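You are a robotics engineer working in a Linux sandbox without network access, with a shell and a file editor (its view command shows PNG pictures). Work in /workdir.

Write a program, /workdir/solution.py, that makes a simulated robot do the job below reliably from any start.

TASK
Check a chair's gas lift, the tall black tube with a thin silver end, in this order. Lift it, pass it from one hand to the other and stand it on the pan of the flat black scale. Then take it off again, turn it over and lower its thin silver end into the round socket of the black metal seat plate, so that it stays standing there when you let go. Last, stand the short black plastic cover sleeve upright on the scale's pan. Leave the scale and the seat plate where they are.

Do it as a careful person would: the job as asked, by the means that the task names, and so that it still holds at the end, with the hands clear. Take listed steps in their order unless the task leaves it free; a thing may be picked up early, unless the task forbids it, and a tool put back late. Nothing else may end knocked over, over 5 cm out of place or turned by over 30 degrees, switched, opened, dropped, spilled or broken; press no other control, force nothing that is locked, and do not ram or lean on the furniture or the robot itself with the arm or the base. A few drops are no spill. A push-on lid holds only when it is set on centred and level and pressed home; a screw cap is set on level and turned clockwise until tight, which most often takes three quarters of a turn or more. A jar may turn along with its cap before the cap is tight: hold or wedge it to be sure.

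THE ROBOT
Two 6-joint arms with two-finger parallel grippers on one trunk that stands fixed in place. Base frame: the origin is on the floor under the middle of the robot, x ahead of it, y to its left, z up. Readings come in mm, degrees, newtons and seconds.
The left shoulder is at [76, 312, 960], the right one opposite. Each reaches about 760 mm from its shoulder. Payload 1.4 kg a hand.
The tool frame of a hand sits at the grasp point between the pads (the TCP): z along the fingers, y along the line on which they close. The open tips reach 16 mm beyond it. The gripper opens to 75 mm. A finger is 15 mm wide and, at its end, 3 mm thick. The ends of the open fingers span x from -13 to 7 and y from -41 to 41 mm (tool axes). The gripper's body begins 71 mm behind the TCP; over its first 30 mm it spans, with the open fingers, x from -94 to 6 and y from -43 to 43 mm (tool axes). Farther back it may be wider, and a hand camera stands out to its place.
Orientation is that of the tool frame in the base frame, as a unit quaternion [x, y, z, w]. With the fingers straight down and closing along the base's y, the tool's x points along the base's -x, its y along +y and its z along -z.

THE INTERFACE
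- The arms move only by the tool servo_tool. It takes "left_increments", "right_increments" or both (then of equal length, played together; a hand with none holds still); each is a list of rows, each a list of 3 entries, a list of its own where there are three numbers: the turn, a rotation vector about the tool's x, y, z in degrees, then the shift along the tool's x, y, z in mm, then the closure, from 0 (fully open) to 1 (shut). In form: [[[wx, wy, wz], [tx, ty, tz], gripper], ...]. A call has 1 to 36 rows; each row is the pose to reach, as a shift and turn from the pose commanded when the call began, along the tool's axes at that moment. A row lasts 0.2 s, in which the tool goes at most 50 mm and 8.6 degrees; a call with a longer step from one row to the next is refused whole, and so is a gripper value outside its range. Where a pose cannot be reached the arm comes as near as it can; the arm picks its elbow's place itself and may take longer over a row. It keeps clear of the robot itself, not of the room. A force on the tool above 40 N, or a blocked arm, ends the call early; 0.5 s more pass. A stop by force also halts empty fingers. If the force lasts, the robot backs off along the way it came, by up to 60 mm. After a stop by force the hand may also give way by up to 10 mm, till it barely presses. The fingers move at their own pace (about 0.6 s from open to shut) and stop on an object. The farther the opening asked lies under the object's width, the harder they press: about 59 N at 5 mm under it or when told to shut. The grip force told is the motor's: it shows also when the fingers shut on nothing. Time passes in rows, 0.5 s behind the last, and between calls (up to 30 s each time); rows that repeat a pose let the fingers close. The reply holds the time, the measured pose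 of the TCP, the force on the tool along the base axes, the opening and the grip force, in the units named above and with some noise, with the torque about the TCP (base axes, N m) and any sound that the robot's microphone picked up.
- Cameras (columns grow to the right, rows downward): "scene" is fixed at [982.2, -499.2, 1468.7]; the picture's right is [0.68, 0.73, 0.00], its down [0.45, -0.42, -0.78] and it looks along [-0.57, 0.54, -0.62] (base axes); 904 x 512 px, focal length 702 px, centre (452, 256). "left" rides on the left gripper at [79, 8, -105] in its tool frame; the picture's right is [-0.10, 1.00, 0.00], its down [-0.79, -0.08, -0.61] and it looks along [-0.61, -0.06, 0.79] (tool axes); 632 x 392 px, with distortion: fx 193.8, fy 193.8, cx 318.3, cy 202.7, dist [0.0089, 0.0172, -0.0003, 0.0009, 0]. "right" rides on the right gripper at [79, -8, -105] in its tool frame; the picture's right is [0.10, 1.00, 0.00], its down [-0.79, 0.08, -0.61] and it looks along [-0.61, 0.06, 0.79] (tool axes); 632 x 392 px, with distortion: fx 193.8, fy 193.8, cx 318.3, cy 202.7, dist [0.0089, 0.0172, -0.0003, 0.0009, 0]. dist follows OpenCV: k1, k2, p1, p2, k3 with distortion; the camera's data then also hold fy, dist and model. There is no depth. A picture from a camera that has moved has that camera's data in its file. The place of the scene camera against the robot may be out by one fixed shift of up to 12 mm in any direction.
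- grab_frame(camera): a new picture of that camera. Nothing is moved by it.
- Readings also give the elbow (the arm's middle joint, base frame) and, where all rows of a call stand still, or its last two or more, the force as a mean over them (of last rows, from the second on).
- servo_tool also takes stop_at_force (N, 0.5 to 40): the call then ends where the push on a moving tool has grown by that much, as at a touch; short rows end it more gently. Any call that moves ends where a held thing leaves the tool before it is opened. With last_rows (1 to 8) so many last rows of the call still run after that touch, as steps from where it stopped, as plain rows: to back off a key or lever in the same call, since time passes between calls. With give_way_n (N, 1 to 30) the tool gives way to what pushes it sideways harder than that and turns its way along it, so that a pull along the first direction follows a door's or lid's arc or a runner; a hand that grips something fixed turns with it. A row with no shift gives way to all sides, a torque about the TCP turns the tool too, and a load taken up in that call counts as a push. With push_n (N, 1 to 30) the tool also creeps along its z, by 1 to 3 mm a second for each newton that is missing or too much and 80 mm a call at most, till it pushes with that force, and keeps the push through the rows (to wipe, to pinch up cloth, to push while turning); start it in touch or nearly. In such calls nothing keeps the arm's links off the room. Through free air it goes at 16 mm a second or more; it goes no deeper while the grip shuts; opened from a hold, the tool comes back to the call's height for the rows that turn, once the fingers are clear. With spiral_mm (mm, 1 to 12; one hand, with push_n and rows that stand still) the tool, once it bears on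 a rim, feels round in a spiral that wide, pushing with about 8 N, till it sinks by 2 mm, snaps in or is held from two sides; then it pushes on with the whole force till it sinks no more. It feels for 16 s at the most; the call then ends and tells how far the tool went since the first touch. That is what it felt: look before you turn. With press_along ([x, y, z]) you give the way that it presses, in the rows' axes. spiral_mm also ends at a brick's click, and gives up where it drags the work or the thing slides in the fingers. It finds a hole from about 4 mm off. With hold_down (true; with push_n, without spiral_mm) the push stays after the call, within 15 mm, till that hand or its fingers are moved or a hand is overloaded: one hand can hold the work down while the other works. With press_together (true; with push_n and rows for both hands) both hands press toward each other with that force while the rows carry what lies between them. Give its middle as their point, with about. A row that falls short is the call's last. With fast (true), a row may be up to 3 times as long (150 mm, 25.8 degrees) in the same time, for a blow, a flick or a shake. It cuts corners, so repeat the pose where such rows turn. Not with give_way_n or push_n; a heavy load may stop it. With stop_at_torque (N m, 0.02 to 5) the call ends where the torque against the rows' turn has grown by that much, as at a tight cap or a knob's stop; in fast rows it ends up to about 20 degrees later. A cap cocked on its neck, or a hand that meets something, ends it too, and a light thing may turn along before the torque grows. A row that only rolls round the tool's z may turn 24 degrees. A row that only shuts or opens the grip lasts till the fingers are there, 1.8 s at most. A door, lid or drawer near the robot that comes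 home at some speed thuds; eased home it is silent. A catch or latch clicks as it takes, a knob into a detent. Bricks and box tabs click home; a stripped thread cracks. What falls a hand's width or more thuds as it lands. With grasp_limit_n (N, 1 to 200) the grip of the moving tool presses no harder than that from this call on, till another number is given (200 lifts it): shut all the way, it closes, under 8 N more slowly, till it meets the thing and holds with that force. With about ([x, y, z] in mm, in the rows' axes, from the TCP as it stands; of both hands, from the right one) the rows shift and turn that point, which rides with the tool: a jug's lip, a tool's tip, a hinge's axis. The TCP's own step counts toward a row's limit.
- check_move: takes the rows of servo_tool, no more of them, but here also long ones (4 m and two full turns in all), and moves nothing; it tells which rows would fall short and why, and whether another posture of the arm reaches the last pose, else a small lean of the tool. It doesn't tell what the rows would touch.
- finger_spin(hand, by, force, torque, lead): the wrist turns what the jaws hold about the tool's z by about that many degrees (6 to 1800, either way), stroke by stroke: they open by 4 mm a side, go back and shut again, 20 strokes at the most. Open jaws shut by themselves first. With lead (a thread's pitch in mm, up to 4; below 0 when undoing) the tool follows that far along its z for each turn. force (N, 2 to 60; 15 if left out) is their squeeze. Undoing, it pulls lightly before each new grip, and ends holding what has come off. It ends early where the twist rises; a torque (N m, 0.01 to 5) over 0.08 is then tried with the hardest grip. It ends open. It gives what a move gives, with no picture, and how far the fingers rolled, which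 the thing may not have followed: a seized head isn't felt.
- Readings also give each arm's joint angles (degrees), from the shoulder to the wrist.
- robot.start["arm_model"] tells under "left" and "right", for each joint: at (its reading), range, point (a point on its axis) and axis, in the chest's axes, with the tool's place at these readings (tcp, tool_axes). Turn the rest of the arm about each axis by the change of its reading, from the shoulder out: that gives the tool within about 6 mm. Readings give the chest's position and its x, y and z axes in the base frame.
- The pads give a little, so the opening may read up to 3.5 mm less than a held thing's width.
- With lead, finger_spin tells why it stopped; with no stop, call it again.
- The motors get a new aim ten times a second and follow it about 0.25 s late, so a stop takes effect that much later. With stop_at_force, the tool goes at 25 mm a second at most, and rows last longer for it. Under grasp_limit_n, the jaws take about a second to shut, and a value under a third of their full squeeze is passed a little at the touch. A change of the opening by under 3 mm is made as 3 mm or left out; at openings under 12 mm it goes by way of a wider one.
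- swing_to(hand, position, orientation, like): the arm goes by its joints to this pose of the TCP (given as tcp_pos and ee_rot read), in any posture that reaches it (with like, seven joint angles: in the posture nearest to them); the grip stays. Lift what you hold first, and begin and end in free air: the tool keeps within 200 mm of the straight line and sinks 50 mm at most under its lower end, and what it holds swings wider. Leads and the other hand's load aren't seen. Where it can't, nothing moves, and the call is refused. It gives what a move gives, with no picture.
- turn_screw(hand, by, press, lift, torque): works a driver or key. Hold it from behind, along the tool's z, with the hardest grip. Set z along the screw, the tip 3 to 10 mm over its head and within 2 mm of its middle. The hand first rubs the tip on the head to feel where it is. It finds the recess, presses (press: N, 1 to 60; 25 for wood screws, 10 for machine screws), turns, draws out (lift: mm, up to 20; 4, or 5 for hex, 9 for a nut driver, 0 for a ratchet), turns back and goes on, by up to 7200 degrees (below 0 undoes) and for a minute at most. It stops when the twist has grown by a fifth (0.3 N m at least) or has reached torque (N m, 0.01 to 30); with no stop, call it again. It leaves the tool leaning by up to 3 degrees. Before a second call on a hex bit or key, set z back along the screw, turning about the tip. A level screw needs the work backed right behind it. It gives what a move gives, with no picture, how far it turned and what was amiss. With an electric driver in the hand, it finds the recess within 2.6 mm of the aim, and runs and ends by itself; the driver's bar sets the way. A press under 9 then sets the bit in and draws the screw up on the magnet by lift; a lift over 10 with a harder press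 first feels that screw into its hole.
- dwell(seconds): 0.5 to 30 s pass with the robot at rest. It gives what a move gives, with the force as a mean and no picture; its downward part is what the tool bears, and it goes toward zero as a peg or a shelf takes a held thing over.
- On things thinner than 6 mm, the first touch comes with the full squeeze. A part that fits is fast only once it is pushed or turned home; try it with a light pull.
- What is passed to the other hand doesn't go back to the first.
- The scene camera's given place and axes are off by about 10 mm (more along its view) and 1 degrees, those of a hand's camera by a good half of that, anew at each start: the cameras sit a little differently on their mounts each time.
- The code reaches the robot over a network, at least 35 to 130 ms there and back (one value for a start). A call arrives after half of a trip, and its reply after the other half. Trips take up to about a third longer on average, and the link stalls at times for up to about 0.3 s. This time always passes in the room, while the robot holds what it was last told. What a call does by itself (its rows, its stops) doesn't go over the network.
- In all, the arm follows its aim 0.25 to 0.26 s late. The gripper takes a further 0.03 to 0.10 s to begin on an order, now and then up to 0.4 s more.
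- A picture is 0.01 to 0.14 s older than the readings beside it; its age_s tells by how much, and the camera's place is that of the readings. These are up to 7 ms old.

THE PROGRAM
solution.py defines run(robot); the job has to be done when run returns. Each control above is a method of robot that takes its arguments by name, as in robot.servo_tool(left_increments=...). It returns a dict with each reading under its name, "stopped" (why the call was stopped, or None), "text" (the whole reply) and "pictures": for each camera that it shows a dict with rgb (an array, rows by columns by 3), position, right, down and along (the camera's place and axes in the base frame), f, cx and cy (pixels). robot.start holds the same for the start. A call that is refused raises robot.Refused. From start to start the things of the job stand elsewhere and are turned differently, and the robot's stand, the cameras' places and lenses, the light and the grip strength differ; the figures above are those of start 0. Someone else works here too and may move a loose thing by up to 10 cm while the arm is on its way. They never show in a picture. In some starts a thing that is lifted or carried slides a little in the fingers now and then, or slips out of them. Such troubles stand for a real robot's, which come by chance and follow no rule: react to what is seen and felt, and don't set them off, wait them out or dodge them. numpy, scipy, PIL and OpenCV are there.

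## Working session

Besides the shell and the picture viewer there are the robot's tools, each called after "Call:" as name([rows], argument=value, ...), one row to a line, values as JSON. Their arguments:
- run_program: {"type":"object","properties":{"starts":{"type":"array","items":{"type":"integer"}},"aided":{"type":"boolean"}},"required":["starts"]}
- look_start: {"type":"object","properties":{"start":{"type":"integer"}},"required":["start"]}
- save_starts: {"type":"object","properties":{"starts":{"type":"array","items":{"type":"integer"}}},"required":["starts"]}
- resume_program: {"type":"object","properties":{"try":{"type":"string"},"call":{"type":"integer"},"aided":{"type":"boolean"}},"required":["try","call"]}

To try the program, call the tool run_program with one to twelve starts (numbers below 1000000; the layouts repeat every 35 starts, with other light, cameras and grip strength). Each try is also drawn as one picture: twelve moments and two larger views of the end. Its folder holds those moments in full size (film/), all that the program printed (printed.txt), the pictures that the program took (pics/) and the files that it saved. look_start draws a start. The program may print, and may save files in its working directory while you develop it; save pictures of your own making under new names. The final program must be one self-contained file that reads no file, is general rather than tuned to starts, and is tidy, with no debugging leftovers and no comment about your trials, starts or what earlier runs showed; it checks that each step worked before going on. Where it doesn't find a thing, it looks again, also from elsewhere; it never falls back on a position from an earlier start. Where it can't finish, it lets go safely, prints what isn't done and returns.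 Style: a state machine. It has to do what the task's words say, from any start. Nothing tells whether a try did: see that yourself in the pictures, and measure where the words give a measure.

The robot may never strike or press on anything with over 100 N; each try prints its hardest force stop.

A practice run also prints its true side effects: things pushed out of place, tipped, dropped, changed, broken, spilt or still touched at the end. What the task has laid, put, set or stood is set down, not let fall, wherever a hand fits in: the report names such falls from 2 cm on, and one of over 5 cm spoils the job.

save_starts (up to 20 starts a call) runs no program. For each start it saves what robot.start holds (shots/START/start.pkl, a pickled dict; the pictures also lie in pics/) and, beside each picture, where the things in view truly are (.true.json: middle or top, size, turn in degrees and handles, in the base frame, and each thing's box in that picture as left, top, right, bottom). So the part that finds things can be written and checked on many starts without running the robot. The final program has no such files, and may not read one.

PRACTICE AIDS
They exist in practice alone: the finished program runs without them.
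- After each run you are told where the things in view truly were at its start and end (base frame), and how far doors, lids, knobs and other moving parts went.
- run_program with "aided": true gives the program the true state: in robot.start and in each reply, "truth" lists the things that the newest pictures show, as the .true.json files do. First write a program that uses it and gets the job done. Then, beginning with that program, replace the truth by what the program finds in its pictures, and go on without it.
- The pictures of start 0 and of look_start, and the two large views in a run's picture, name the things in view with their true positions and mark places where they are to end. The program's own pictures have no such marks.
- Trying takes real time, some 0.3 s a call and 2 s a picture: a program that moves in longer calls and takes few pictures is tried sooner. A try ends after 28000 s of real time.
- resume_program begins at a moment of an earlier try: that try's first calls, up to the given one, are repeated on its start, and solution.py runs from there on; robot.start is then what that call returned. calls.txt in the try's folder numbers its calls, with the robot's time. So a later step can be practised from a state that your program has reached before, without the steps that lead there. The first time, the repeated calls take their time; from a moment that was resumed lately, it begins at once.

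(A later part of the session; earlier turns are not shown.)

Call:
run_program(starts=[68,69,91,71,72,73,74,75,76,77,78,79], aided=true)

```text
start 68: the program ran to its end; ended at 436 s after 223 calls; force stops 0; side effects: none; picture: runs/030_start68/film.png
truly, at the start (base frame, mm): gas lift middle [506.0, 207.0, 860.0], turned -54.0 degrees; parts scale pan top [505.0, -10.0, 733.0], turned -90.0 degrees; gas lift socket top [422.0, -263.0, 746.0], turned -159.0 degrees; gas lift cover middle [682.0, -125.0, 746.0], turned 160.0 degrees; height lever middle [253.0, -329.0, 746.0], turned to -0.0 degrees (shut 0.0, open 6.0); parts scale tare button middle [401.0, -65.0, 734.0], slid to -0.0 (shut 0.0, open 2.0); seat plate middle [438.0, -305.0, 746.0], turned -159.0 degrees; tilt tension knob middle [457.0, -354.0, 764.0], turned to 0.0 degrees (shut 0.0, open 720.0); parts scale middle [487.0, -10.0, 724.0], turned -90.0 degrees
truly, at the end (base frame, mm): gas lift middle [421.0, -263.0, 889.0], turned 135.0 degrees; parts scale pan top [505.0, -10.0, 733.0], turned -90.0 degrees; gas lift socket top [421.0, -263.0, 746.0], turned -159.0 degrees; gas lift cover middle [478.0, -5.0, 764.0], turned -162.0 degrees; height lever middle [252.0, -329.0, 746.0], turned to -0.0 degrees (shut 0.0, open 6.0); tilt tension knob middle [456.0, -353.0, 764.0], turned to 0.0 degrees (shut 0.0, open 720.0); seat plate middle [437.0, -305.0, 746.0], turned -159.0 degrees
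truly, parts that move: height lever turns from 0 (shut) to 6 (open) degrees: -0 at the start, -0 to -0 on the way, -0 at the end; parts scale tare button slides from 0 (shut) to 2 (open) mm: -0 at the start, -0 to -0 on the way, -0 at the end; tilt tension knob turns from 0 (shut) to 720 (open) degrees: 0 at the start, 0 to 0 on the way, 0 at the end; inner sleeve of the cover slides from 0 (shut) to 46 (open) mm: -0 at the start, -0 to -0 on the way, -0 at the end; middle sleeve of the cover slides from 0 (shut) to 46 (open) mm: -0 at the start, -0 to -0 on the way, -0 at the end; driver bit turns from 0 (shut) to 360 (open) degrees: -0 at the start, -0 to -0 on the way, -0 at the end; driver trigger slides from 0 (shut) to 7 (open) mm: -0 at the start, -0 to -0 on the way, -0 at the end; top drawer slides from 0 (shut) to 380 (open) mm: 0 at the start, 0 to 0 on the way, 0 at the end
Trouble in take_lift: stopped in row 7 (left hand): the held thing left the tool; the commanded pose is now th
OK

start 69: the program ran to its end; ended at 355 s after 181 calls; force stops 0; side effects: none; picture: runs/030_start69/film.png
truly, at the start (base frame, mm): gas lift middle [424.0, 172.0, 860.0], turned 6.0 degrees; parts scale pan top [508.0, 3.0, 733.0], turned -90.0 degrees; gas lift socket top [544.0, -278.0, 746.0], turned 174.0 degrees; gas lift cover middle [678.0, -81.0, 746.0], turned 25.0 degrees; height lever middle [363.0, -259.0, 746.0], turned to -0.0 degrees (shut 0.0, open 6.0); parts scale tare button middle [404.0, -52.0, 734.0], slid to -0.0 (shut 0.0, open 2.0); parts scale middle [490.0, 3.0, 724.0], turned -90.0 degrees; seat plate middle [539.0, -323.0, 746.0], turned 174.0 degrees; tilt tension knob middle [533.0, -375.0, 764.0], turned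 to 0.0 degrees (shut 0.0, open 720.0); inner sleeve of the cover middle [678.0, -81.0, 762.0], slid to -0.0 (shut 0.0, open 46.0); middle sleeve of the cover middle [678.0, -81.0, 754.0], slid to -0.0 (shut 0.0, open 46.0)
truly, at the end (base frame, mm): gas lift middle [544.0, -278.0, 891.0], turned 65.0 degrees; gas lift socket top [544.0, -278.0, 746.0], turned 174.0 degrees; gas lift cover middle [514.0, 9.0, 764.0], turned 40.0 degrees; height lever middle [363.0, -259.0, 746.0], turned to -0.0 degrees (shut 0.0, open 6.0)
truly, parts that move: height lever turns from 0 (shut) to 6 (open) degrees: -0 at the start, -0 to -0 on the way, -0 at the end; parts scale tare button slides from 0 (shut) to 2 (open) mm: -0 at the start, -0 to -0 on the way, -0 at the end; tilt tension knob turns from 0 (shut) to 720 (open) degrees: 0 at the start, 0 to 0 on the way, 0 at the end; inner sleeve of the cover slides from 0 (shut) to 46 (open) mm: -0 at the start, -0 to -0 on the way, -0 at the end; middle sleeve of the cover slides from 0 (shut) to 46 (open) mm: -0 at the start, -0 to -0 on the way, -0 at the end; top drawer slides from 0 (shut) to 380 (open) mm: 0 at the start, 0 to 0 on the way, 0 at the end; pack release turns from 0 (shut) to 12 (open) degrees: -0 at the start, -0 to -0 on the way, -0 at the end; driver bit turns from 0 (shut) to 360 (open) degrees: -0 at the start, -0 to -0 on the way, -0 at the end
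OK

start 91: the program ran to its end; ended at 364 s after 184 calls; force stops 0; side effects: none; picture: runs/030_start91/film.png
truly, at the start (base frame, mm): gas lift middle [296.0, 139.0, 860.0], turned 27.0 degrees; parts scale pan top [408.0, -29.0, 733.0], turned -90.0 degrees; gas lift socket top [496.0, -328.0, 746.0], turned 52.0 degrees; gas lift cover middle [611.0, -28.0, 746.0], turned 33.0 degrees; parts scale tare button middle [304.0, -84.0, 734.0], slid to -0.0 (shut 0.0, open 2.0); tilt tension knob middle [419.0, -268.0, 764.0], turned to 0.0 degrees (shut 0.0, open 720.0); parts scale middle [390.0, -29.0, 724.0], turned -90.0 degrees; seat plate middle [460.0, -300.0, 746.0], turned 52.0 degrees; height lever middle [606.0, -184.0, 746.0], turned to -0.0 degrees (shut 0.0, open 6.0); inner sleeve of the cover middle [611.0, -28.0, 762.0], slid to -0.0 (shut 0.0, open 46.0); middle sleeve of the cover middle [611.0, -28.0, 754.0], slid to -0.0 (shut 0.0, open 46.0)
truly, at the end (base frame, mm): gas lift middle [495.0, -328.0, 891.0], turned 24.0 degrees; gas lift socket top [495.0, -328.0, 746.0], turned 52.0 degrees; gas lift cover middle [413.0, -34.0, 764.0], turned 17.0 degrees; tilt tension knob middle [419.0, -268.0, 764.0], turned to 0.0 degrees (shut 0.0, open 720.0)
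truly, parts that move: parts scale tare button slides from 0 (shut) to 2 (open) mm: -0 at the start, -0 to -0 on the way, -0 at the end; tilt tension knob turns from 0 (shut) to 720 (open) degrees: 0 at the start, 0 to 0 on the way, 0 at the end; height lever turns from 0 (shut) to 6 (open) degrees: -0 at the start, -0 to -0 on the way, -0 at the end; inner sleeve of the cover slides from 0 (shut) to 46 (open) mm: -0 at the start, -0 to -0 on the way, -0 at the end; middle sleeve of the cover slides from 0 (shut) to 46 (open) mm: -0 at the start, -0 to -0 on the way, -0 at the end; driver bit turns from 0 (shut) to 360 (open) degrees: -0 at the start, -0 to -0 on the way, -0 at the end; top drawer slides from 0 (shut) to 380 (open) mm: 0 at the start, 0 to 0 on the way, 0 at the end; pack release turns from 0 (shut) to 12 (open) degrees: -0 at the start, -0 to -0 on the way, -0 at the end
OK

start 71: the program ran to its end; ended at 358 s after 180 calls; force stops 0; side effects: none; picture: runs/030_start71/film.png
truly, at the start (base frame, mm): gas lift middle [521.0, 130.0, 860.0], turned 95.0 degrees; parts scale pan top [508.0, -88.0, 733.0], turned -90.0 degrees; gas lift socket top [504.0, -388.0, 746.0], turned 38.0 degrees; gas lift cover middle [678.0, -24.0, 746.0], turned -24.0 degrees; tilt tension knob middle [444.0, -312.0, 764.0], turned to 0.0 degrees (shut 0.0, open 720.0); parts scale tare button middle [404.0, -143.0, 734.0], slid to -0.0 (shut 0.0, open 2.0); seat plate middle [476.0, -353.0, 746.0], turned 38.0 degrees; parts scale middle [490.0, -88.0, 724.0], turned -90.0 degrees; height lever middle [646.0, -276.0, 746.0], turned to -0.0 degrees (shut 0.0, open 6.0)
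truly, at the end (base frame, mm): gas lift middle [504.0, -388.0, 889.0], turned -44.0 degrees; parts scale pan top [508.0, -88.0, 733.0], turned -90.0 degrees; gas lift socket top [504.0, -388.0, 746.0], turned 39.0 degrees; gas lift cover middle [513.0, -94.0, 764.0], turned -40.0 degrees; tilt tension knob middle [444.0, -312.0, 764.0], turned to 0.0 degrees (shut 0.0, open 720.0); seat plate middle [476.0, -353.0, 746.0], turned 39.0 degrees
truly, parts that move: tilt tension knob turns from 0 (shut) to 720 (open) degrees: 0 at the start, 0 to 0 on the way, 0 at the end; parts scale tare button slides from 0 (shut) to 2 (open) mm: -0 at the start, -0 to -0 on the way, -0 at the end; height lever turns from 0 (shut) to 6 (open) degrees: -0 at the start, -0 to -0 on the way, -0 at the end; inner sleeve of the cover slides from 0 (shut) to 46 (open) mm: -0 at the start, -0 to -0 on the way, -0 at the end; middle sleeve of the cover slides from 0 (shut) to 46 (open) mm: -0 at the start, -0 to -0 on the way, -0 at the end; driver bit turns from 0 (shut) to 360 (open) degrees: -0 at the start, -0 to -0 on the way, -0 at the end; direction slide slides from 0 (shut) to 12 (open) mm: 0 at the start, 0 to 0 on the way, 0 at the end; driver trigger slides from 0 (shut) to 7 (open) mm: -0 at the start, -0 to -0 on the way, -0 at the end
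OK

start 72: the program ran to its end; ended at 716 s after 384 calls; force stops 0; side effects: lift cover tipped; lift cover was dropped, not set down; gas lift cover was let fall 5 cm into its place; picture: runs/030_start72/film.png
truly, at the start (base frame, mm): gas lift middle [355.0, 187.0, 860.0], turned -117.0 degrees; parts scale pan top [458.0, 11.0, 733.0], turned -90.0 degrees; gas lift socket top [478.0, -268.0, 746.0], turned 102.0 degrees; gas lift cover middle [759.0, -28.0, 746.0], turned 87.0 degrees; parts scale tare button middle [354.0, -44.0, 734.0], slid to -0.0 (shut 0.0, open 2.0); tilt tension knob middle [383.0, -289.0, 764.0], turned to 0.0 degrees (shut 0.0, open 720.0); height lever middle [439.0, -91.0, 746.0], turned to -0.0 degrees (shut 0.0, open 6.0); seat plate middle [434.0, -278.0, 746.0], turned 102.0 degrees; parts scale middle [440.0, 11.0, 724.0], turned -90.0 degrees
truly, at the end (base frame, mm): gas lift middle [478.0, -268.0, 889.0], turned -40.0 degrees; parts scale pan top [458.0, 11.0, 733.0], turned -90.0 degrees; gas lift socket top [478.0, -268.0, 746.0], turned 103.0 degrees; gas lift cover middle [804.0, -130.0, 749.0], turned 71.0 degrees; tilt tension knob middle [383.0, -289.0, 764.0], turned to 0.0 degrees (shut 0.0, open 720.0)
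truly, parts that move: parts scale tare button slides from 0 (shut) to 2 (open) mm: -0 at the start, -0 to -0 on the way, -0 at the end; tilt tension knob turns from 0 (shut) to 720 (open) degrees: 0 at the start, 0 to 0 on the way, 0 at the end; height lever turns from 0 (shut) to 6 (open) degrees: -0 at the start, -0 to -0 on the way, -0 at the end; inner sleeve of the cover slides from 0 (shut) to 46 (open) mm: -0 at the start, -0 to -0 on the way, 0 at the end; middle sleeve of the cover slides from 0 (shut) to 46 (open) mm: -0 at the start, -0 to 5.7 on the way, 5.7 at the end; top drawer slides from 0 (shut) to 380 (open) mm: 0 at the start, 0 to 0 on the way, 0 at the end; pack release turns from 0 (shut) to 12 (open) degrees: -0 at the start, -0 to -0 on the way, -0 at the end; driver bit turns from 0 (shut) to 360 (open) degrees: -0 at the start, -0 to -0 on the way, -0 at the end
hing left the tool; the commanded pose is now
Trouble in fetch_cover: the cover sleeve isn't seen where it should be
Trouble in fetch_cover: the cover sleeve isn't seen where it should be
Trouble in unseat: the cover sleeve is out of reach
Trouble in unseat: the cover sleeve is out of reach
Trouble in unseat: the cover sleeve is out of reach
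Trouble in unseat: the cover sleeve is out of reach
Trouble in unseat: the cover sleeve is out of reach
Trouble in unseat: the cover sleeve is out of reach
Trouble in unseat: the cover sleeve is out of reach
Not done: standing the cover sleeve on the scale

start 73: the program ran to its end; ended at 358 s after 182 calls; force stops 0; side effects: none; picture: runs/030_start73/film.png
truly, at the start (base frame, mm): gas lift middle [360.0, 245.0, 860.0], turned -178.0 degrees; parts scale pan top [414.0, 90.0, 733.0], turned -90.0 degrees; gas lift socket top [397.0, -220.0, 746.0], turned -32.0 degrees; gas lift cover middle [610.0, 151.0, 746.0], turned -88.0 degrees; parts scale tare button middle [310.0, 35.0, 734.0], slid to -0.0 (shut 0.0, open 2.0); tilt tension knob middle [449.0, -138.0, 764.0], turned to 0.0 degrees (shut 0.0, open 720.0); parts scale middle [396.0, 90.0, 724.0], turned -90.0 degrees; seat plate middle [421.0, -182.0, 746.0], turned -32.0 degrees; inner sleeve of the cover middle [610.0, 151.0, 762.0], slid to -0.0 (shut 0.0, open 46.0); middle sleeve of the cover middle [610.0, 151.0, 754.0], slid to -0.0 (shut 0.0, open 46.0)
truly, at the end (base frame, mm): gas lift middle [397.0, -221.0, 889.0], turned -69.0 degrees; gas lift socket top [397.0, -221.0, 746.0], turned -32.0 degrees; gas lift cover middle [422.0, 85.0, 764.0], turned -103.0 degrees
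truly, parts that move: parts scale tare button slides from 0 (shut) to 2 (open) mm: -0 at the start, -0 to -0 on the way, -0 at the end; tilt tension knob turns from 0 (shut) to 720 (open) degrees: 0 at the start, 0 to 0 on the way, 0 at the end; inner sleeve of the cover slides from 0 (shut) to 46 (open) mm: -0 at the start, -0 to -0 on the way, -0 at the end; middle sleeve of the cover slides from 0 (shut) to 46 (open) mm: -0 at the start, -0 to -0 on the way, -0 at the end; height lever turns from 0 (shut) to 6 (open) degrees: -0 at the start, -0 to -0 on the way, -0 at the end; top drawer slides from 0 (shut) to 380 (open) mm: 0 at the start, 0 to 0 on the way, 0 at the end; middle drawer slides from 0 (shut) to 380 (open) mm: 0 at the start, 0 to 0 on the way, 0 at the end; pack release turns from 0 (shut) to 12 (open) degrees: -0 at the start, -0 to -0 on the way, -0 at the end
OK

start 74: the program ran to its end; ended at 360 s after 182 calls; force stops 0; side effects: none; picture: runs/030_start74/film.png
truly, at the start (base frame, mm): gas lift middle [501.0, 252.0, 860.0], turned 164.0 degrees; parts scale pan top [491.0, -10.0, 733.0], turned -90.0 degrees; gas lift socket top [459.0, -319.0, 746.0], turned 20.0 degrees; gas lift cover middle [693.0, 29.0, 746.0], turned 67.0 degrees; tilt tension knob middle [427.0, -228.0, 764.0], turned to 0.0 degrees (shut 0.0, open 720.0); parts scale tare button middle [387.0, -65.0, 734.0], slid to -0.0 (shut 0.0, open 2.0); seat plate middle [444.0, -277.0, 746.0], turned 20.0 degrees; parts scale middle [473.0, -10.0, 724.0], turned -90.0 degrees; height lever middle [630.0, -259.0, 746.0], turned to -0.0 degrees (shut 0.0, open 6.0)
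truly, at the end (base frame, mm): gas lift middle [460.0, -319.0, 891.0], turned -82.0 degrees; parts scale pan top [491.0, -10.0, 733.0], turned -90.0 degrees; gas lift socket top [460.0, -319.0, 746.0], turned 20.0 degrees; gas lift cover middle [498.0, -18.0, 764.0], turned 59.0 degrees; tilt tension knob middle [427.0, -228.0, 764.0], turned to 0.0 degrees (shut 0.0, open 720.0)
truly, parts that move: tilt tension knob turns from 0 (shut) to 720 (open) degrees: 0 at the start, 0 to 0 on the way, 0 at the end; parts scale tare button slides from 0 (shut) to 2 (open) mm: -0 at the start, -0 to -0 on the way, -0 at the end; height lever turns from 0 (shut) to 6 (open) degrees: -0 at the start, -0 to -0 on the way, -0 at the end; inner sleeve of the cover slides from 0 (shut) to 46 (open) mm: -0 at the start, -0 to -0 on the way, -0 at the end; middle sleeve of the cover slides from 0 (shut) to 46 (open) mm: -0 at the start, -0 to -0 on the way, -0 at the end; top drawer slides from 0 (shut) to 380 (open) mm: 0 at the start, 0 to 0 on the way, 0 at the end; driver bit turns from 0 (shut) to 360 (open) degrees: -0 at the start, -0 to -0 on the way, -0 at the end; pack release turns from 0 (shut) to 12 (open) degrees: -0 at the start, -0 to -0 on the way, -0 at the end
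OK

start 75: the program ran to its end; ended at 344 s after 186 calls; force stops 0; side effects: none; picture: runs/030_start75/film.png
truly, at the start (base frame, mm): gas lift middle [463.0, 122.0, 860.0], turned -154.0 degrees; parts scale pan top [458.0, -10.0, 733.0], turned -90.0 degrees; gas lift socket top [468.0, -242.0, 746.0], turned 77.0 degrees; gas lift cover middle [633.0, 58.0, 746.0], turned 64.0 degrees; tilt tension knob middle [373.0, -221.0, 764.0], turned to 0.0 degrees (shut 0.0, open 720.0); parts scale tare button middle [354.0, -65.0, 734.0], slid to -0.0 (shut 0.0, open 2.0); seat plate middle [424.0, -232.0, 746.0], turned 77.0 degrees; parts scale middle [440.0, -10.0, 724.0], turned -90.0 degrees; height lever middle [508.0, -65.0, 746.0], turned to -0.0 degrees (shut 0.0, open 6.0)
truly, at the end (base frame, mm): gas lift middle [468.0, -242.0, 892.0], turned -118.0 degrees; parts scale pan top [458.0, -10.0, 733.0], turned -90.0 degrees; gas lift socket top [468.0, -242.0, 746.0], turned 77.0 degrees; gas lift cover middle [449.0, -16.0, 764.0], turned 55.0 degrees; tilt tension knob middle [373.0, -221.0, 764.0], turned to 0.0 degrees (shut 0.0, open 720.0)
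truly, parts that move: tilt tension knob turns from 0 (shut) to 720 (open) degrees: 0 at the start, 0 to 0 on the way, 0 at the end; parts scale tare button slides from 0 (shut) to 2 (open) mm: -0 at the start, -0 to -0 on the way, -0 at the end; height lever turns from 0 (shut) to 6 (open) degrees: -0 at the start, -0 to -0 on the way, -0 at the end; inner sleeve of the cover slides from 0 (shut) to 46 (open) mm: -0 at the start, -0 to -0 on the way, -0 at the end; middle sleeve of the cover slides from 0 (shut) to 46 (open) mm: -0 at the start, -0 to -0 on the way, -0 at the end; top drawer slides from 0 (shut) to 380 (open) mm: 0 at the start, 0 to 0 on the way, 0 at the end; pack release turns from 0 (shut) to 12 (open) degrees: -0 at the start, -0 to -0 on the way, -0 at the end
Trouble in take_cover: the cover sleeve has been moved
OK

start 76: the program ran to its end; ended at 406 s after 205 calls; force stops 0; side effects: none; picture: runs/030_start76/film.png
truly, at the start (base frame, mm): gas lift middle [443.0, 257.0, 860.0], turned 24.0 degrees; parts scale pan top [493.0, 40.0, 733.0], turned -90.0 degrees; gas lift socket top [431.0, -276.0, 746.0], turned -80.0 degrees; gas lift cover middle [761.0, 47.0, 746.0], turned 56.0 degrees; parts scale tare button middle [389.0, -15.0, 734.0], slid to -0.0 (shut 0.0, open 2.0); parts scale middle [475.0, 40.0, 724.0], turned -90.0 degrees; seat plate middle [475.0, -268.0, 746.0], turned -80.0 degrees; tilt tension knob middle [526.0, -259.0, 764.0], turned to 0.0 degrees (shut 0.0, open 720.0)
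truly, at the end (base frame, mm): gas lift middle [431.0, -276.0, 891.0], turned 113.0 degrees; parts scale pan top [493.0, 40.0, 733.0], turned -90.0 degrees; gas lift socket top [431.0, -276.0, 746.0], turned -79.0 degrees; gas lift cover middle [501.0, 44.0, 764.0], turned 75.0 degrees; height lever middle [464.0, -454.0, 746.0], turned to -0.0 degrees (shut 0.0, open 6.0)
truly, parts that move: parts scale tare button slides from 0 (shut) to 2 (open) mm: -0 at the start, -0 to -0 on the way, -0 at the end; tilt tension knob turns from 0 (shut) to 720 (open) degrees: 0 at the start, 0 to 0 on the way, 0 at the end; height lever turns from 0 (shut) to 6 (open) degrees: -0 at the start, -0 to -0 on the way, -0 at the end; inner sleeve of the cover slides from 0 (shut) to 46 (open) mm: -0 at the start, -0 to -0 on the way, -0 at the end; middle sleeve of the cover slides from 0 (shut) to 46 (open) mm: -0 at the start, -0 to -0 on the way, -0 at the end; driver bit turns from 0 (shut) to 360 (open) degrees: -0 at the start, -0 to -0 on the way, -0 at the end; top drawer slides from 0 (shut) to 380 (open) mm: 0 at the start, 0 to 0 on the way, 0 at the end; driver trigger slides from 0 (shut) to 7 (open) mm: -0 at the start, -0 to -0 on the way, -0 at the end
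OK

start 77: the program ran to its end; ended at 366 s after 182 calls; force stops 0; side effects: none; picture: runs/030_start77/film.png
truly, at the start (base frame, mm): gas lift middle [376.0, 109.0, 860.0], turned 81.0 degrees; parts scale pan top [458.0, -101.0, 733.0], turned -90.0 degrees; gas lift socket top [507.0, -414.0, 746.0], turned 5.0 degrees; gas lift cover middle [760.0, -120.0, 746.0], turned 128.0 degrees; parts scale tare button middle [354.0, -156.0, 734.0], slid to -0.0 (shut 0.0, open 2.0); tilt tension knob middle [499.0, -317.0, 764.0], turned to 0.0 degrees (shut 0.0, open 720.0); parts scale middle [440.0, -101.0, 724.0], turned -90.0 degrees; seat plate middle [503.0, -369.0, 746.0], turned 5.0 degrees
truly, at the end (base frame, mm): gas lift middle [506.0, -414.0, 891.0], turned -60.0 degrees; parts scale pan top [458.0, -101.0, 733.0], turned -90.0 degrees; gas lift socket top [506.0, -414.0, 746.0], turned 5.0 degrees; gas lift cover middle [468.0, -95.0, 764.0], turned 129.0 degrees; tilt tension knob middle [498.0, -317.0, 764.0], turned to 0.0 degrees (shut 0.0, open 720.0)
truly, parts that move: parts scale tare button slides from 0 (shut) to 2 (open) mm: -0 at the start, -0 to -0 on the way, -0 at the end; tilt tension knob turns from 0 (shut) to 720 (open) degrees: 0 at the start, 0 to 0 on the way, 0 at the end; inner sleeve of the cover slides from 0 (shut) to 46 (open) mm: -0 at the start, -0 to -0 on the way, -0 at the end; middle sleeve of the cover slides from 0 (shut) to 46 (open) mm: -0 at the start, -0 to -0 on the way, -0 at the end; height lever turns from 0 (shut) to 6 (open) degrees: -0 at the start, -0 to -0 on the way, -0 at the end; top drawer slides from 0 (shut) to 380 (open) mm: 0 at the start, 0 to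 0 on the way, 0 at the end; pack release turns from 0 (shut) to 12 (open) degrees: -0 at the start, -0 to -0 on the way, -0 at the end; driver bit turns from 0 (shut) to 360 (open) degrees: -0 at the start, -0 to -0 on the way, -0 at the end
OK

start 78: the program ran to its end; ended at 487 s after 258 calls; force stops 0; side effects: none; picture: runs/030_start78/film.png
truly, at the start (base frame, mm): gas lift middle [548.0, 73.0, 860.0], turned -37.0 degrees; parts scale pan top [508.0, -112.0, 733.0], turned -90.0 degrees; gas lift socket top [575.0, -340.0, 746.0], turned 97.0 degrees; gas lift cover middle [665.0, -61.0, 746.0], turned 24.0 degrees; parts scale tare button middle [404.0, -167.0, 734.0], slid to -0.0 (shut 0.0, open 2.0); tilt tension knob middle [478.0, -353.0, 764.0], turned to 0.0 degrees (shut 0.0, open 720.0); parts scale middle [490.0, -112.0, 724.0], turned -90.0 degrees; height lever middle [551.0, -161.0, 746.0], turned to -0.0 degrees (shut 0.0, open 6.0); seat plate middle [530.0, -346.0, 746.0], turned 97.0 degrees; inner sleeve of the cover middle [665.0, -61.0, 762.0], slid to -0.0 (shut 0.0, open 46.0); middle sleeve of the cover middle [665.0, -61.0, 754.0], slid to -0.0 (shut 0.0, open 46.0)
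truly, at the end (base frame, mm): gas lift middle [574.0, -340.0, 891.0], turned 25.0 degrees; parts scale pan top [508.0, -112.0, 733.0], turned -90.0 degrees; gas lift socket top [574.0, -340.0, 746.0], turned 97.0 degrees; gas lift cover middle [492.0, -102.0, 764.0], turned 11.0 degrees; tilt tension knob middle [477.0, -353.0, 764.0], turned to 0.0 degrees (shut 0.0, open 720.0)
truly, parts that move: parts scale tare button slides from 0 (shut) to 2 (open) mm: -0 at the start, -0 to -0 on the way, -0 at the end; tilt tension knob turns from 0 (shut) to 720 (open) degrees: 0 at the start, 0 to 0 on the way, 0 at the end; height lever turns from 0 (shut) to 6 (open) degrees: -0 at the start, -0 to -0 on the way, -0 at the end; inner sleeve of the cover slides from 0 (shut) to 46 (open) mm: -0 at the start, -0 to -0 on the way, -0 at the end; middle sleeve of the cover slides from 0 (shut) to 46 (open) mm: -0 at the start, -0 to -0 on the way, -0 at the end; top drawer slides from 0 (shut) to 380 (open) mm: 0 at the start, 0 to 0 on the way, 0 at the end; pack release turns from 0 (shut) to 12 (open) degrees: -0 at the start, -0 to -0 on the way, -0 at the end; driver bit turns from 0 (shut) to 360 (open) degrees: -0 at the start, -0 to -0 on the way, -0 at the end
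Trouble in take_lift: stopped in row 10 (right hand): the held thing left the tool; the commanded pose is now 
OK

start 79: the program ran to its end; ended at 461 s after 230 calls; force stops 0; side effects: none; picture: runs/030_start79/film.png
truly, at the start (base frame, mm): gas lift middle [522.0, 141.0, 860.0], turned 66.0 degrees; parts scale pan top [542.0, -10.0, 733.0], turned -90.0 degrees; gas lift socket top [435.0, -271.0, 746.0], turned -112.0 degrees; gas lift cover middle [759.0, -15.0, 746.0], turned 162.0 degrees; parts scale tare button middle [438.0, -65.0, 734.0], slid to -0.0 (shut 0.0, open 2.0); seat plate middle [477.0, -288.0, 746.0], turned -112.0 degrees; tilt tension knob middle [525.0, -308.0, 764.0], turned to 0.0 degrees (shut 0.0, open 720.0); parts scale middle [524.0, -10.0, 724.0], turned -90.0 degrees; height lever middle [367.0, -439.0, 746.0], turned to -0.0 degrees (shut 0.0, open 6.0)
truly, at the end (base frame, mm): gas lift middle [436.0, -271.0, 892.0], turned -22.0 degrees; parts scale pan top [542.0, -10.0, 733.0], turned -90.0 degrees; gas lift socket top [436.0, -271.0, 746.0], turned -112.0 degrees; gas lift cover middle [549.0, -14.0, 764.0], turned 134.0 degrees; height lever middle [367.0, -439.0, 746.0], turned to -0.0 degrees (shut 0.0, open 6.0)
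truly, parts that move: parts scale tare button slides from 0 (shut) to 2 (open) mm: -0 at the start, -0 to -0 on the way, -0 at the end; tilt tension knob turns from 0 (shut) to 720 (open) degrees: 0 at the start, 0 to 0 on the way, 0 at the end; height lever turns from 0 (shut) to 6 (open) degrees: -0 at the start, -0 to -0 on the way, -0 at the end; inner sleeve of the cover slides from 0 (shut) to 46 (open) mm: -0 at the start, -0 to -0 on the way, -0 at the end; middle sleeve of the cover slides from 0 (shut) to 46 (open) mm: -0 at the start, -0 to -0 on the way, -0 at the end; pack release turns from 0 (shut) to 12 (open) degrees: -0 at the start, -0 to -0 on the way, -0 at the end; spray bottle trigger turns from 0 (shut) to 20 (open) degrees: -0 at the start, -0 to -0 on the way, -0 at the end
Trouble in stand_cover: stopped in row 6 (left hand): the held thing left the tool; the commanded pose is now 
OK
```

```bash
cd /workdir && grep -n "" runs/030_start72/dbg.txt | sed -n '/STATE fetch_cover/,$p' | cut -c1-175 | head -110
```

```text
87:STATE fetch_cover 113 t 208.4
88:  hold left -inf None
89:  hold right -23.3 [-15.0 0.0 60.0] dip 21
90:Trouble in fetch_cover: stopped in row 6 (right hand): the held thing left the tool; the commanded pose is now the measured one
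91:STATE recover 114 t 215.2
92:  116 grip r 0.0 74.9
93:  117 line r [1.1 0.2 1.4][0.0 -0.7 0.2]
94:  L120 slr se:95/-/91 sc:97/-/95 co:99/-/- 0.4s
95:STATE search 120 t 223.3
96:  L123 slr se:95/-/91 sc:97/-/96 co:99/-/- 0.4s
97:  find gas lift 0.34 [342.4 -168.6 715.0][0.0 0.0 1.0]
98:  find gas lift 0.45 [555.5 -192.6 751.5][-1.0 -0.2 -0.0]
99:  find gas lift 0.23 [599.4 576.7 715.0][0.0 0.0 1.0]
100:  find gas lift 0.46 [617.0 349.1 739.8][-0.0 1.0 0.0]
101:  find gas lift 0.39 [721.9 -666.4 715.0][0.0 0.0 1.0]
102:  find gas lift 0.79 [597.2 -448.0 739.8][-0.5 -0.9 0.0]
103:  L126 slr se:95/-/91 sc:97/-/96 co:99/-/- ga:-/-/52 | [529.8 -580.3 739.8] t90.0 err [4.8 -3.3 -0.2] 90 0.5s
104:STATE take_lift 126 t 223.3
105:  hold right -9.5 [-9.0 -0.0 112.0] dip -18
106:  127 go r 1 [-14, 62, -36, 56, -21, -80] [3.4 -0.9 5.5][-0.5 -0.7 -0.3]
107:  L129 sr se:95/91 sc:97/- co:99/- ga:-/55 | [529.2 -579.0 739.8] t90.0 err [4.2 -2.0 -0.2] 90 0.4s
108:  L131 sr se:95/95 sc:97/- co:99/- ga:-/66 | [525.5 -576.8 739.8] t90.0 err [0.5 0.2 -0.2] 90 0.5s
109:  132 line r [-1.4 -0.3 -3.2][-0.1 0.3 0.2]
110:  L134 sr se:95/95 sc:97/- co:99/- ga:-/52 | [525.2 -577.7 739.8] t90.0 err [0.2 -0.7 -0.2] 90 0.4s
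111:  L136 sr se:95/96 sc:97/- co:99/- ga:-/79 | [525.9 -579.9 739.8] t90.0 err [0.9 -2.9 -0.2] 90 0.4s
112:  137 line r [-1.1 -0.7 -0.3][-0.3 0.5 0.2]
113:  L139 sr se:95/99 sc:97/- co:99/- ga:-/83 | [525.9 -580.3 739.8] t90.0 err [0.9 -3.3 -0.2] 90 0.4s
114:  140 grip r 1.0 49.3
115:  142 line r [-0.8 -0.1 1.4][0.0 0.2 0.1]
116:  L144 sr se:95/93 sc:97/- co:99/- ga:-/92 | [525.3 -581.1 792.8] t90.8 err [0.3 -3.1 1.8] 90 s113 dip-19 dep-9 0.5s
117:STATE fetch_cover 144 t 251.6
118:  hold left -inf None
119:  hold right -24.2 [-15.0 0.0 60.0] dip 21
120:  146 go r 3 [21, 52, -29, -14, -1, -3] [-0.4 0.5 -1.6][-0.1 0.2 0.3]
121:  147 go l 1 [-36, 32, 0, 13, 38, -29] [2.2 1.0 0.9][-0.2 -0.3 0.1]
122:  L150 srl se:95/-/- sc:-/-/- co:99/-/98 ga:85/89/- | [729.0 -44.9 971.8] t170.9 err [-0.0 -0.9 0.8] 171 s114 dip-18 dep-8 tip [273.1 231.5 113.6] 1.2s
123:  151 line r [-0.9 0.4 -2.1][0.1 0.2 -0.1] tip [281.7 240.9 92.8]
124:  L154 srl se:96/-/- sc:-/-/- co:99/-/96 ga:82/91/85 | [731.2 -38.3 947.5] t168.2 err [-0.8 -0.3 -0.5] 168 s113 dip-19 dep-7 tip [281.5 241.1 90.6] 1.1s
125:  155 line r [0.6 -1.5 -1.4][-0.1 0.3 -0.2] tip [283.1 238.4 55.4]
126:  L158 slr se:96/-/- sc:-/-/- co:99/97/- ga:66/88/87 | [732.3 -38.7 912.7] t168.3 err [0.3 -1.7 -0.3] 168 s113 dip-19 dep-7 tip [282.3 240.8 55.7] 1.1s
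127:  159 go l 1 [42, -15, 0, 85, 0, 0] [1.2 0.2 -0.3][0.1 0.1 -0.2]
128:  160 line r [1.6 0.7 2.1][-0.4 -0.3 -0.0] tip [219.4 184.6 59.2]
129:  161 line r [-0.6 -0.3 -1.4][-0.1 0.3 0.2] tip [223.0 191.0 55.3]
130:  162 line r [-0.5 1.0 -0.4][0.4 0.2 -0.1] tip [223.5 193.5 121.6]
131:  L164 sr se:97/- sc:-/- co:99/- ga:64/88 | [673.6 -87.6 978.3] t168.1 err [-1.4 0.4 -1.7] 168 s114 dip-19 dep-7 tip [223.8 192.9 121.4] 0.9s
132:STATE fetch_cover 164 t 309.1
133:  hold left -24.0 [-15.0 0.0 60.0] dip 21
134:  hold right -2.4 [3.0 0.0 51.0] dip 26
135:STATE insert 164 t 309.1
136:  165 go r 1 [4, -12, 47, -18, 1, -3] [-0.5 -1.7 -1.2][-0.5 0.1 -0.2]
137:  167 go l 1 [-36, 41, -37, 34, -16, 12] [-0.1 0.4 0.4][-0.2 -0.0 -0.2]
138:  L170 srl se:96/-/99 sc:98/-/- co:99/94/- ga:43/86/93 | [478.0 -271.0 974.7] t179.2 err [-0.0 -1.0 0.7] 179 s110 dip-18 dep-6 tip [1.2 -4.1 114.7] 1.2s
139:  L175 slr se:96/99/- sc:98/-/- co:99/-/96 ga:42/91/82 | [475.8 -270.6 922.5] t179.6 err [-0.2 0.4 0.5] 180 s106 dip-17 dep-6 tip [-2.4 -2.4 62.5] 1.2s
140:  L179 slr se:96/99/- sc:98/-/- co:99/-/95 ga:41/91/83 | [476.4 -268.6 925.9] t179.9 err [-0.6 -0.6 -0.1] 180 s106 dip-18 dep-6 tip [-1.3 0.3 65.9] 1.2s
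141:  L183 slr se:96/99/- sc:98/-/- co:99/-/96 ga:46/92/83 | [476.8 -268.5 911.9] t179.9 err [-0.2 -0.5 -0.1] 180 s106 dip-18 dep-6 tip [-0.6 0.4 51.9] 1.2s
142:  184 line r [0.3 -0.2 1.4][0.0 -0.3 -0.1] tip [1.3 -0.1 29.5]
143:  L189 slr se:96/98/- sc:98/-/- co:99/-/96 ga:50/93/82 | [477.5 -268.6 889.7] t179.9 err [-0.5 -0.6 -0.3] 180 s106 dip-17 dep-5 tip [-0.0 0.2 29.7] 1.2s
144:  190 grip r 0.0 74.9
145:  191 line r [1.6 0.2 3.1][0.2 -0.4 0.2]
146:  L193 sr se:96/- sc:98/- co:100/97 ga:75/94 | [478.3 -269.0 891.0] t179.7 err [0.3 -1.0 2.0] 180 tip [0.1 -0.2 31.0] 0.8s
147:STATE take_cover 193 t 368.0
148:  hold left -23.5 [-15.0 0.0 60.0] dip 21
149:  hold right -2.9 [3.0 0.0 51.0] dip 26
150:  195 go l 1 [42, -15, 0, 85, 0, 0] [-0.5 0.5 0.6][0.3 -0.2 0.3]
151:  197 go r 4 [20, 49, 0, -22, -2, -2] [-3.2 -3.2 -7.1][-0.1 1.0 -0.2]
152:  L199 sr se:98/- sc:97/- co:99/91 ga:73/- | [703.3 -77.9 746.0] t0.0 err [0.3 -0.9 0.0] 0 0.4s
153:  200 go r 2 [20, 55, 1, -30, -2, -2] [2.2 0.1 2.8][0.2 -0.6 -0.3]
154:  L202 sr se:98/- sc:97/- co:99/78 ga:69/- | [703.3 -78.1 746.0] t0.0 err [0.3 -1.1 0.0] 0 0.4s
155:  203 line r [1.7 0.2 1.2][0.1 -0.6 0.0]
156:  L205 sr se:98/- sc:97/- co:99/67 ga:63/- | [703.3 -78.0 746.0] t0.0 err [0.3 -1.0 0.0] 0 0.4s
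157:  206 line r [0.5 0.2 1.1][-0.0 0.1 0.2]
158:  L208 sr se:99/- sc:97/- co:93/80 ga:63/- | [703.4 -78.1 746.0] t0.0 err [0.4 -1.1 0.0] 0 0.4s
159:  209 grip r 1.0 65.5
160:  211 line r [-1.3 -0.3 -2.3][-0.2 0.6 0.0]
161:  L213 sr se:99/- sc:97/- co:92/81 ga:64/- | [701.5 -79.1 793.5] t0.8 err [-0.5 -1.1 0.5] 1 s52 dip26 dep2 0.7s
162:STATE stand_cover 213 t 415.1
163:Trouble in stand_cover: stopped in row 6 (right hand): the held thing left the tool; the commanded pose is now the measured one
164:STATE recover 214 t 419.1
165:  216 grip r 0.0 74.9
166:  217 line r [0.2 0.7 2.3][-0.1 0.0 0.3]
167:  L220 slr se:99/-/- sc:93/-/- ga:75/-/- | [478.3 -268.9 891.0] t179.7 err [0.3 -0.9 2.0] 180 tip [0.2 0.1 31.0] 0.2s
168:STATE search 220 t 427.4
169:  L223 slr se:99/-/- sc:93/-/- ga:75/-/- | [478.3 -268.9 891.0] t179.7 err [0.3 -0.9 2.0] 180 tip [0.2 0.0 31.0] 0.2s
170:  find cover sleeve 0.38 [797.0 -135.3 715.0][0.0 0.0 1.0]
171:  find cover sleeve 0.38 [555.4 35.9 770.4][-1.0 0.0 -0.0]
172:  find cover sleeve 0.08 [747.5 363.1 715.0][0.0 0.0 1.0]
173:  find cover sleeve 0.21 [237.9 670.6 748.3][-0.3 -1.0 0.0]
174:  find cover sleeve 0.4 [770.2 -134.8 715.0][0.0 0.0 1.0]
175:  find cover sleeve 0.77 [768.3 -120.2 748.3][0.9 -0.4 0.0]
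176:  L226 slr se:99/-/- sc:94/-/- ga:74/-/- co:93/-/86 | [478.3 -268.9 891.0] t179.7 err [0.3 -0.9 2.0] 180 tip [0.2 0.0 31.0] 0.7s
177:STATE take_cover 226 t 427.4
178:  hold left -inf None
179:  hold right -inf None
180:STATE unseat 226 t 427.4
181:  hold right -11.5 [-2.0 -0.0 112.0] dip -18
182:  227 go r 3 [3, -27, 60, -15, 2, -2] [-1.6 1.4 -3.7][0.1 0.4 0.3]
183:  L229 sr se:96/- sc:97/- ga:76/93 co:97/94 | [478.3 -268.9 891.0] t179.7 err [0.3 -0.9 2.0] 180 tip [0.1 -0.1 31.0] 0.4s
184:  230 go r 1 [3, -19, 69, -31, 2, -3] [1.4 -0.8 2.6][0.1 -0.6 -0.3]
185:  L232 sr se:96/- sc:97/- ga:75/95 co:97/90 | [478.3 -268.9 891.0] t179.7 err [0.3 -0.9 2.0] 180 tip [0.2 -0.1 31.0] 0.4s
186:  233 line r [0.4 0.8 -0.2][-0.1 -0.1 0.2]
187:  L235 sr se:96/- sc:97/- ga:70/94 co:98/90 | [478.3 -268.9 891.0] t179.7 err [0.3 -0.9 2.0] 180 tip [0.1 -0.1 31.0] 0.4s
188:  236 line r [0.7 0.8 1.4][0.2 -0.3 -0.1]
189:  L238 sr se:95/- sc:97/- ga:58/91 co:98/94 | [478.2 -268.9 891.0] t179.7 err [0.2 -0.9 2.0] 180 tip [0.1 -0.0 31.0] 0.4s
190:  239 grip r 1.0 49.3
191:  241 line r [-0.5 1.4 3.2][-0.0 -0.3 0.1] tip [3.7 0.1 87.3]
192:  L243 sr se:96/- sc:97/- ga:38/83 co:98/84 | [479.0 -269.2 943.1] t177.2 err [2.0 -1.2 2.1] 180 s109 dip-20 dep1 tip [8.5 -1.7 83.2] 0.8s
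193:STATE fetch_cover 243 t 461.8
194:  hold left -inf None
195:  hold right -inf None
196:  244 go r 2 [11, 48, -29, -12, 17, -8] [0.8 -3.6 0.9][-0.1 0.0 -0.5]
```

View /workdir/runs/030_start72/film.png

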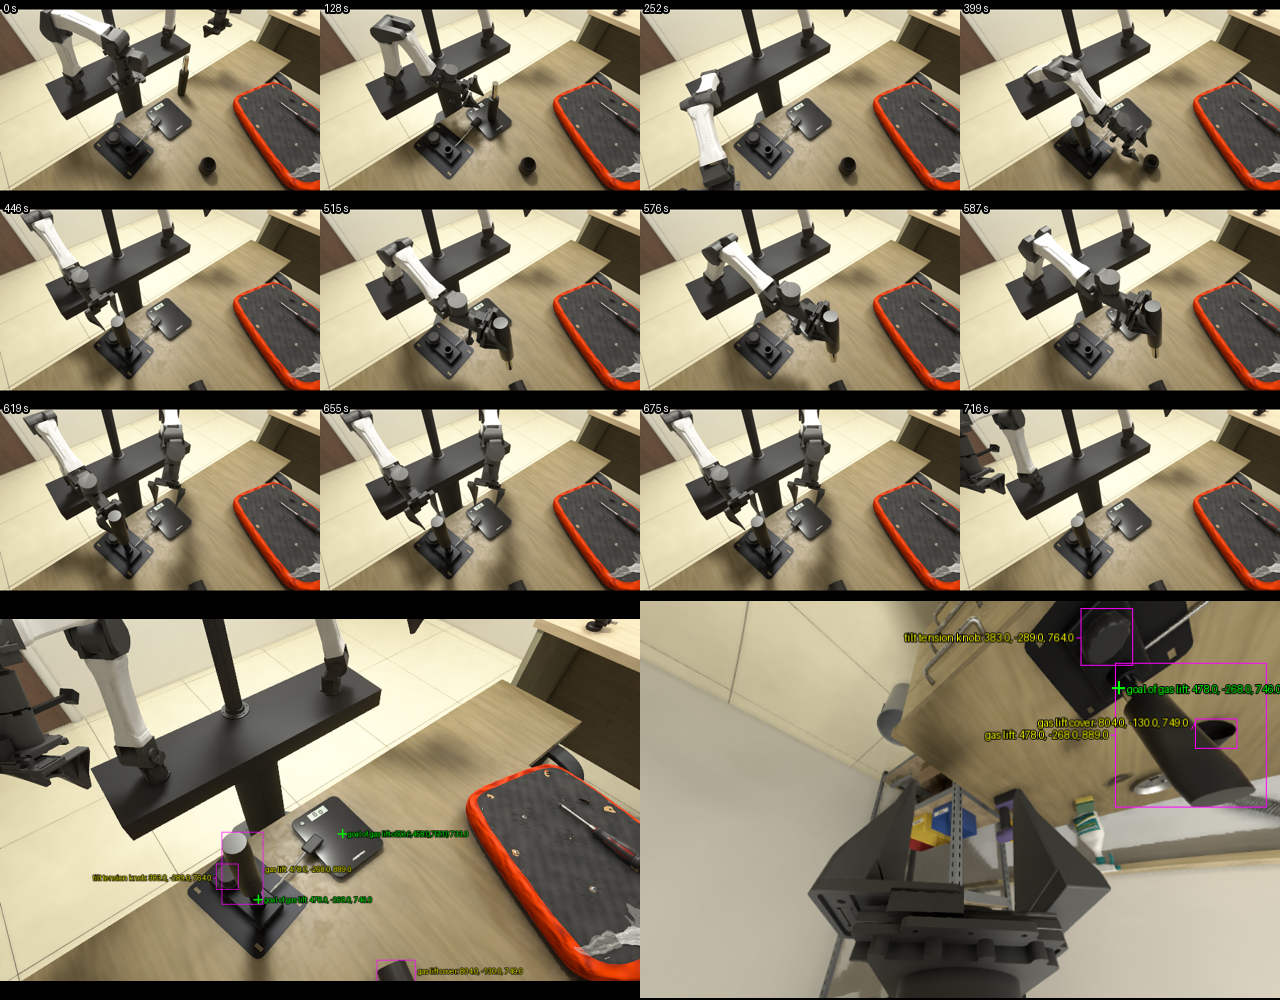

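```bash
cd /workdir && grep -n "" runs/030_start79/dbg.txt | sed -n '/STATE stand_cover/,$p' | cut -c1-165 | head -48; grep -l "left the tool\|left the fingers" runs/0[123]*/dbg.txt | while read f; do echo "$f: $(grep -h 'left the tool\|left the fingers' $f | sed 's/Trouble in //; s/: the held.*//; s/stopped in //' | tr '\n' ';')"; done
```

```text
135:STATE stand_cover 183 t 380.8
136:Trouble in stand_cover: stopped in row 6 (left hand): the held thing left the tool; the commanded pose is now the measured one
137:STATE recover 184 t 384.6
138:  186 grip l 0.0 75.0
139:  187 line l [0.9 -2.0 4.3][-0.4 -0.5 -0.3]
140:  L190 slr se:88/-/90 sc:96/-/- ga:57/-/86 | [434.1 -271.6 891.0] t179.3 err [-1.9 -0.6 -1.0] 180 tip [0.1 0.7 31.0] 0.5s
141:STATE search 190 t 393.0
142:  L193 slr se:88/-/91 sc:96/-/- ga:56/-/87 | [434.2 -271.7 891.0] t179.3 err [-1.8 -0.7 -1.0] 180 tip [0.4 0.6 31.0] 0.5s
143:  find cover sleeve 0.84 [747.2 40.3 715.0][0.0 0.0 1.0]
144:  find cover sleeve 0.71 [746.7 44.2 715.0][0.0 0.0 1.0]
145:  find cover sleeve 0.54 [781.4 -629.4 748.3][-1.0 -0.1 0.0]
146:  find cover sleeve 0.23 [977.1 -74.4 715.0][0.0 0.0 1.0]
147:  find cover sleeve 0.37 [563.6 -88.8 764.5][-1.0 0.0 -0.1]
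148:  L196 slr se:88/-/91 sc:96/-/- ga:56/-/88 co:95/91/- | [434.3 -271.7 891.0] t179.3 err [-1.7 -0.7 -1.0] 180 tip [0.5 0.5 31.0] 1.0s
149:STATE take_cover 196 t 393.0
150:  hold left -12.1 [-15.0 0.0 51.0] dip 26
151:  hold right -inf None
152:  197 go l 1 [-21, 59, -8, -28, 1, -3] [-0.5 -0.2 -1.0][-0.1 0.1 -0.3]
153:  L199 sl se:88/- sc:96/94 ga:55/- co:96/82 | [747.2 40.1 746.0] t0.0 err [-0.8 -0.9 0.0] 0 0.4s
154:  200 line l [0.7 -0.0 0.1][0.2 -0.5 0.1]
155:  L202 sl se:89/- sc:96/96 ga:57/- co:98/70 | [747.2 40.2 746.0] t0.0 err [-0.8 -0.8 0.0] 0 0.4s
156:  203 line l [0.3 1.9 0.7][0.2 0.1 0.4]
157:  L205 sl se:89/- sc:96/60 ga:56/- co:97/77 | [747.3 40.2 746.0] t0.0 err [-0.7 -0.8 0.0] 0 0.4s
158:  206 grip l 1.0 65.1
159:  208 line l [0.4 -0.4 3.4][-0.1 -0.0 0.1]
160:  L210 sl se:89/- sc:97/- ga:56/- co:96/77 | [747.3 38.4 798.7] t0.3 err [-0.7 -1.6 0.7] 0 s51 dip27 dep-16 0.8s
161:STATE stand_cover 210 t 420.4
162:  212 go l 4 [-33, 37, 24, -37, 0, -3] [-0.2 -0.8 0.3][-0.2 -0.1 0.0]
163:  L214 sl se:88/93 sc:97/89 ga:58/92 co:92/92 | [543.4 -10.0 816.8] t0.6 err [-0.6 -1.0 -0.2] 0 s51 dip27 dep-17 0.9s
164:  215 line l [-0.3 -0.1 -0.5][0.3 0.1 -0.2]
165:  L217 sl se:88/85 sc:97/88 ga:58/92 co:65/89 | [541.2 -10.1 777.3] t0.3 err [-0.8 -1.1 -0.7] 1 s51 dip27 dep-17 0.9s
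166:  218 line l [4.7 -2.2 8.4][-1.0 -1.3 0.3]
167:  L221 sl se:88/55 sc:96/69 ga:59/91 co:71/83 | [548.2 -14.8 763.9] t0.7 err [-0.8 -0.8 -0.1] 1 s51 dip27 dep-17 0.9s
168:  222 grip l 0.0 75.0
169:  223 line l [-1.0 -0.3 -2.4][0.2 0.2 0.0]
170:  L225 sl se:87/84 sc:97/96 ga:60/86 co:79/83 | [549.7 -16.2 764.0] t0.0 err [0.7 -2.2 0.0] 0 0.9s
171:STATE inspect 225 t 448.7
172:  227 go l 1 [42, -15, 0, 85, 0, 0] [-0.5 -1.0 0.2][-0.0 -0.6 -0.2]
173:  L230 slr se:87/-/91 sc:97/100/- ga:56/-/85 co:85/-/- | [549.6 -16.2 764.0] t0.0 err [0.6 -2.2 0.0] 0 0.7s
174:The gas lift is weighed and stands in the socket; the cover sleeve stands on the scale.
175:  left law [10.0 10.1 10.0 10.2 9.9 10.0 1.2 0.4 2.9 3.3 2.2 2.8 0.6 0.7 0.7 0.4 0.4 0.5 1.6 1.1 -2.1 3.5 2.6 -3.9] err [0.2 0.5 -0.4 2.8 -0.7 2.9 11.0 -1.6 -2.4
176:  right law [10.0 10.4 10.0 10.0 9.8 10.0 2.1 1.2 3.2 2.9 2.4 2.5 0.6 0.7 0.6 0.3 0.4 0.5 -1.5 0.0 -3.9 4.7 -0.8 2.4] err [0.4 -0.4 0.2 1.8 -2.0 -1.3 7.3 2.2 -6.
runs/010_start11/dbg.txt: take_lift: row 7 (left hand);
runs/010_start3/dbg.txt: take_lift: row 6 (left hand);
runs/012_start11/dbg.txt: take_lift: row 6 (left hand);
runs/017_start0/dbg.txt: take_lift: row 9 (right hand);
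runs/017_start11/dbg.txt: take_lift: row 7 (right hand);take_cover: row 8 (right hand);recover: the cover sleeve has left the fingers;
runs/017_start2/dbg.txt: insert: row 5 (right hand);take_lift: row 8 (right hand);
runs/017_start9/dbg.txt: take_lift: row 6 (right hand);
runs/018_start0/dbg.txt: take_lift: row 9 (right hand);
runs/019_start0/dbg.txt: take_lift: row 9 (right hand);
runs/020_start51/dbg.txt: lay_down: row 35 (right hand);
runs/024_start59/dbg.txt: take_lift: row 6 (right hand);
runs/026_start38/dbg.txt: take_lift: row 8 (right hand);
runs/026_start41/dbg.txt: fetch_cover: row 16 (right hand);
runs/026_start59/dbg.txt: take_lift: row 6 (left hand);
runs/026_start62/dbg.txt: take_lift: row 8 (left hand);
runs/027_start41/dbg.txt: fetch_cover: row 16 (right hand);
runs/028_start41/dbg.txt: fetch_cover: row 16 (right hand);
runs/029_start41/dbg.txt: fetch_cover: row 16 (right hand);
runs/030_start68/dbg.txt: take_lift: row 7 (left hand);
runs/030_start72/dbg.txt: fetch_cover: row 6 (right hand);stand_cover: row 6 (right hand);
runs/030_start78/dbg.txt: take_lift: row 10 (right hand);
runs/030_start79/dbg.txt: stand_cover: row 6 (left hand);
```

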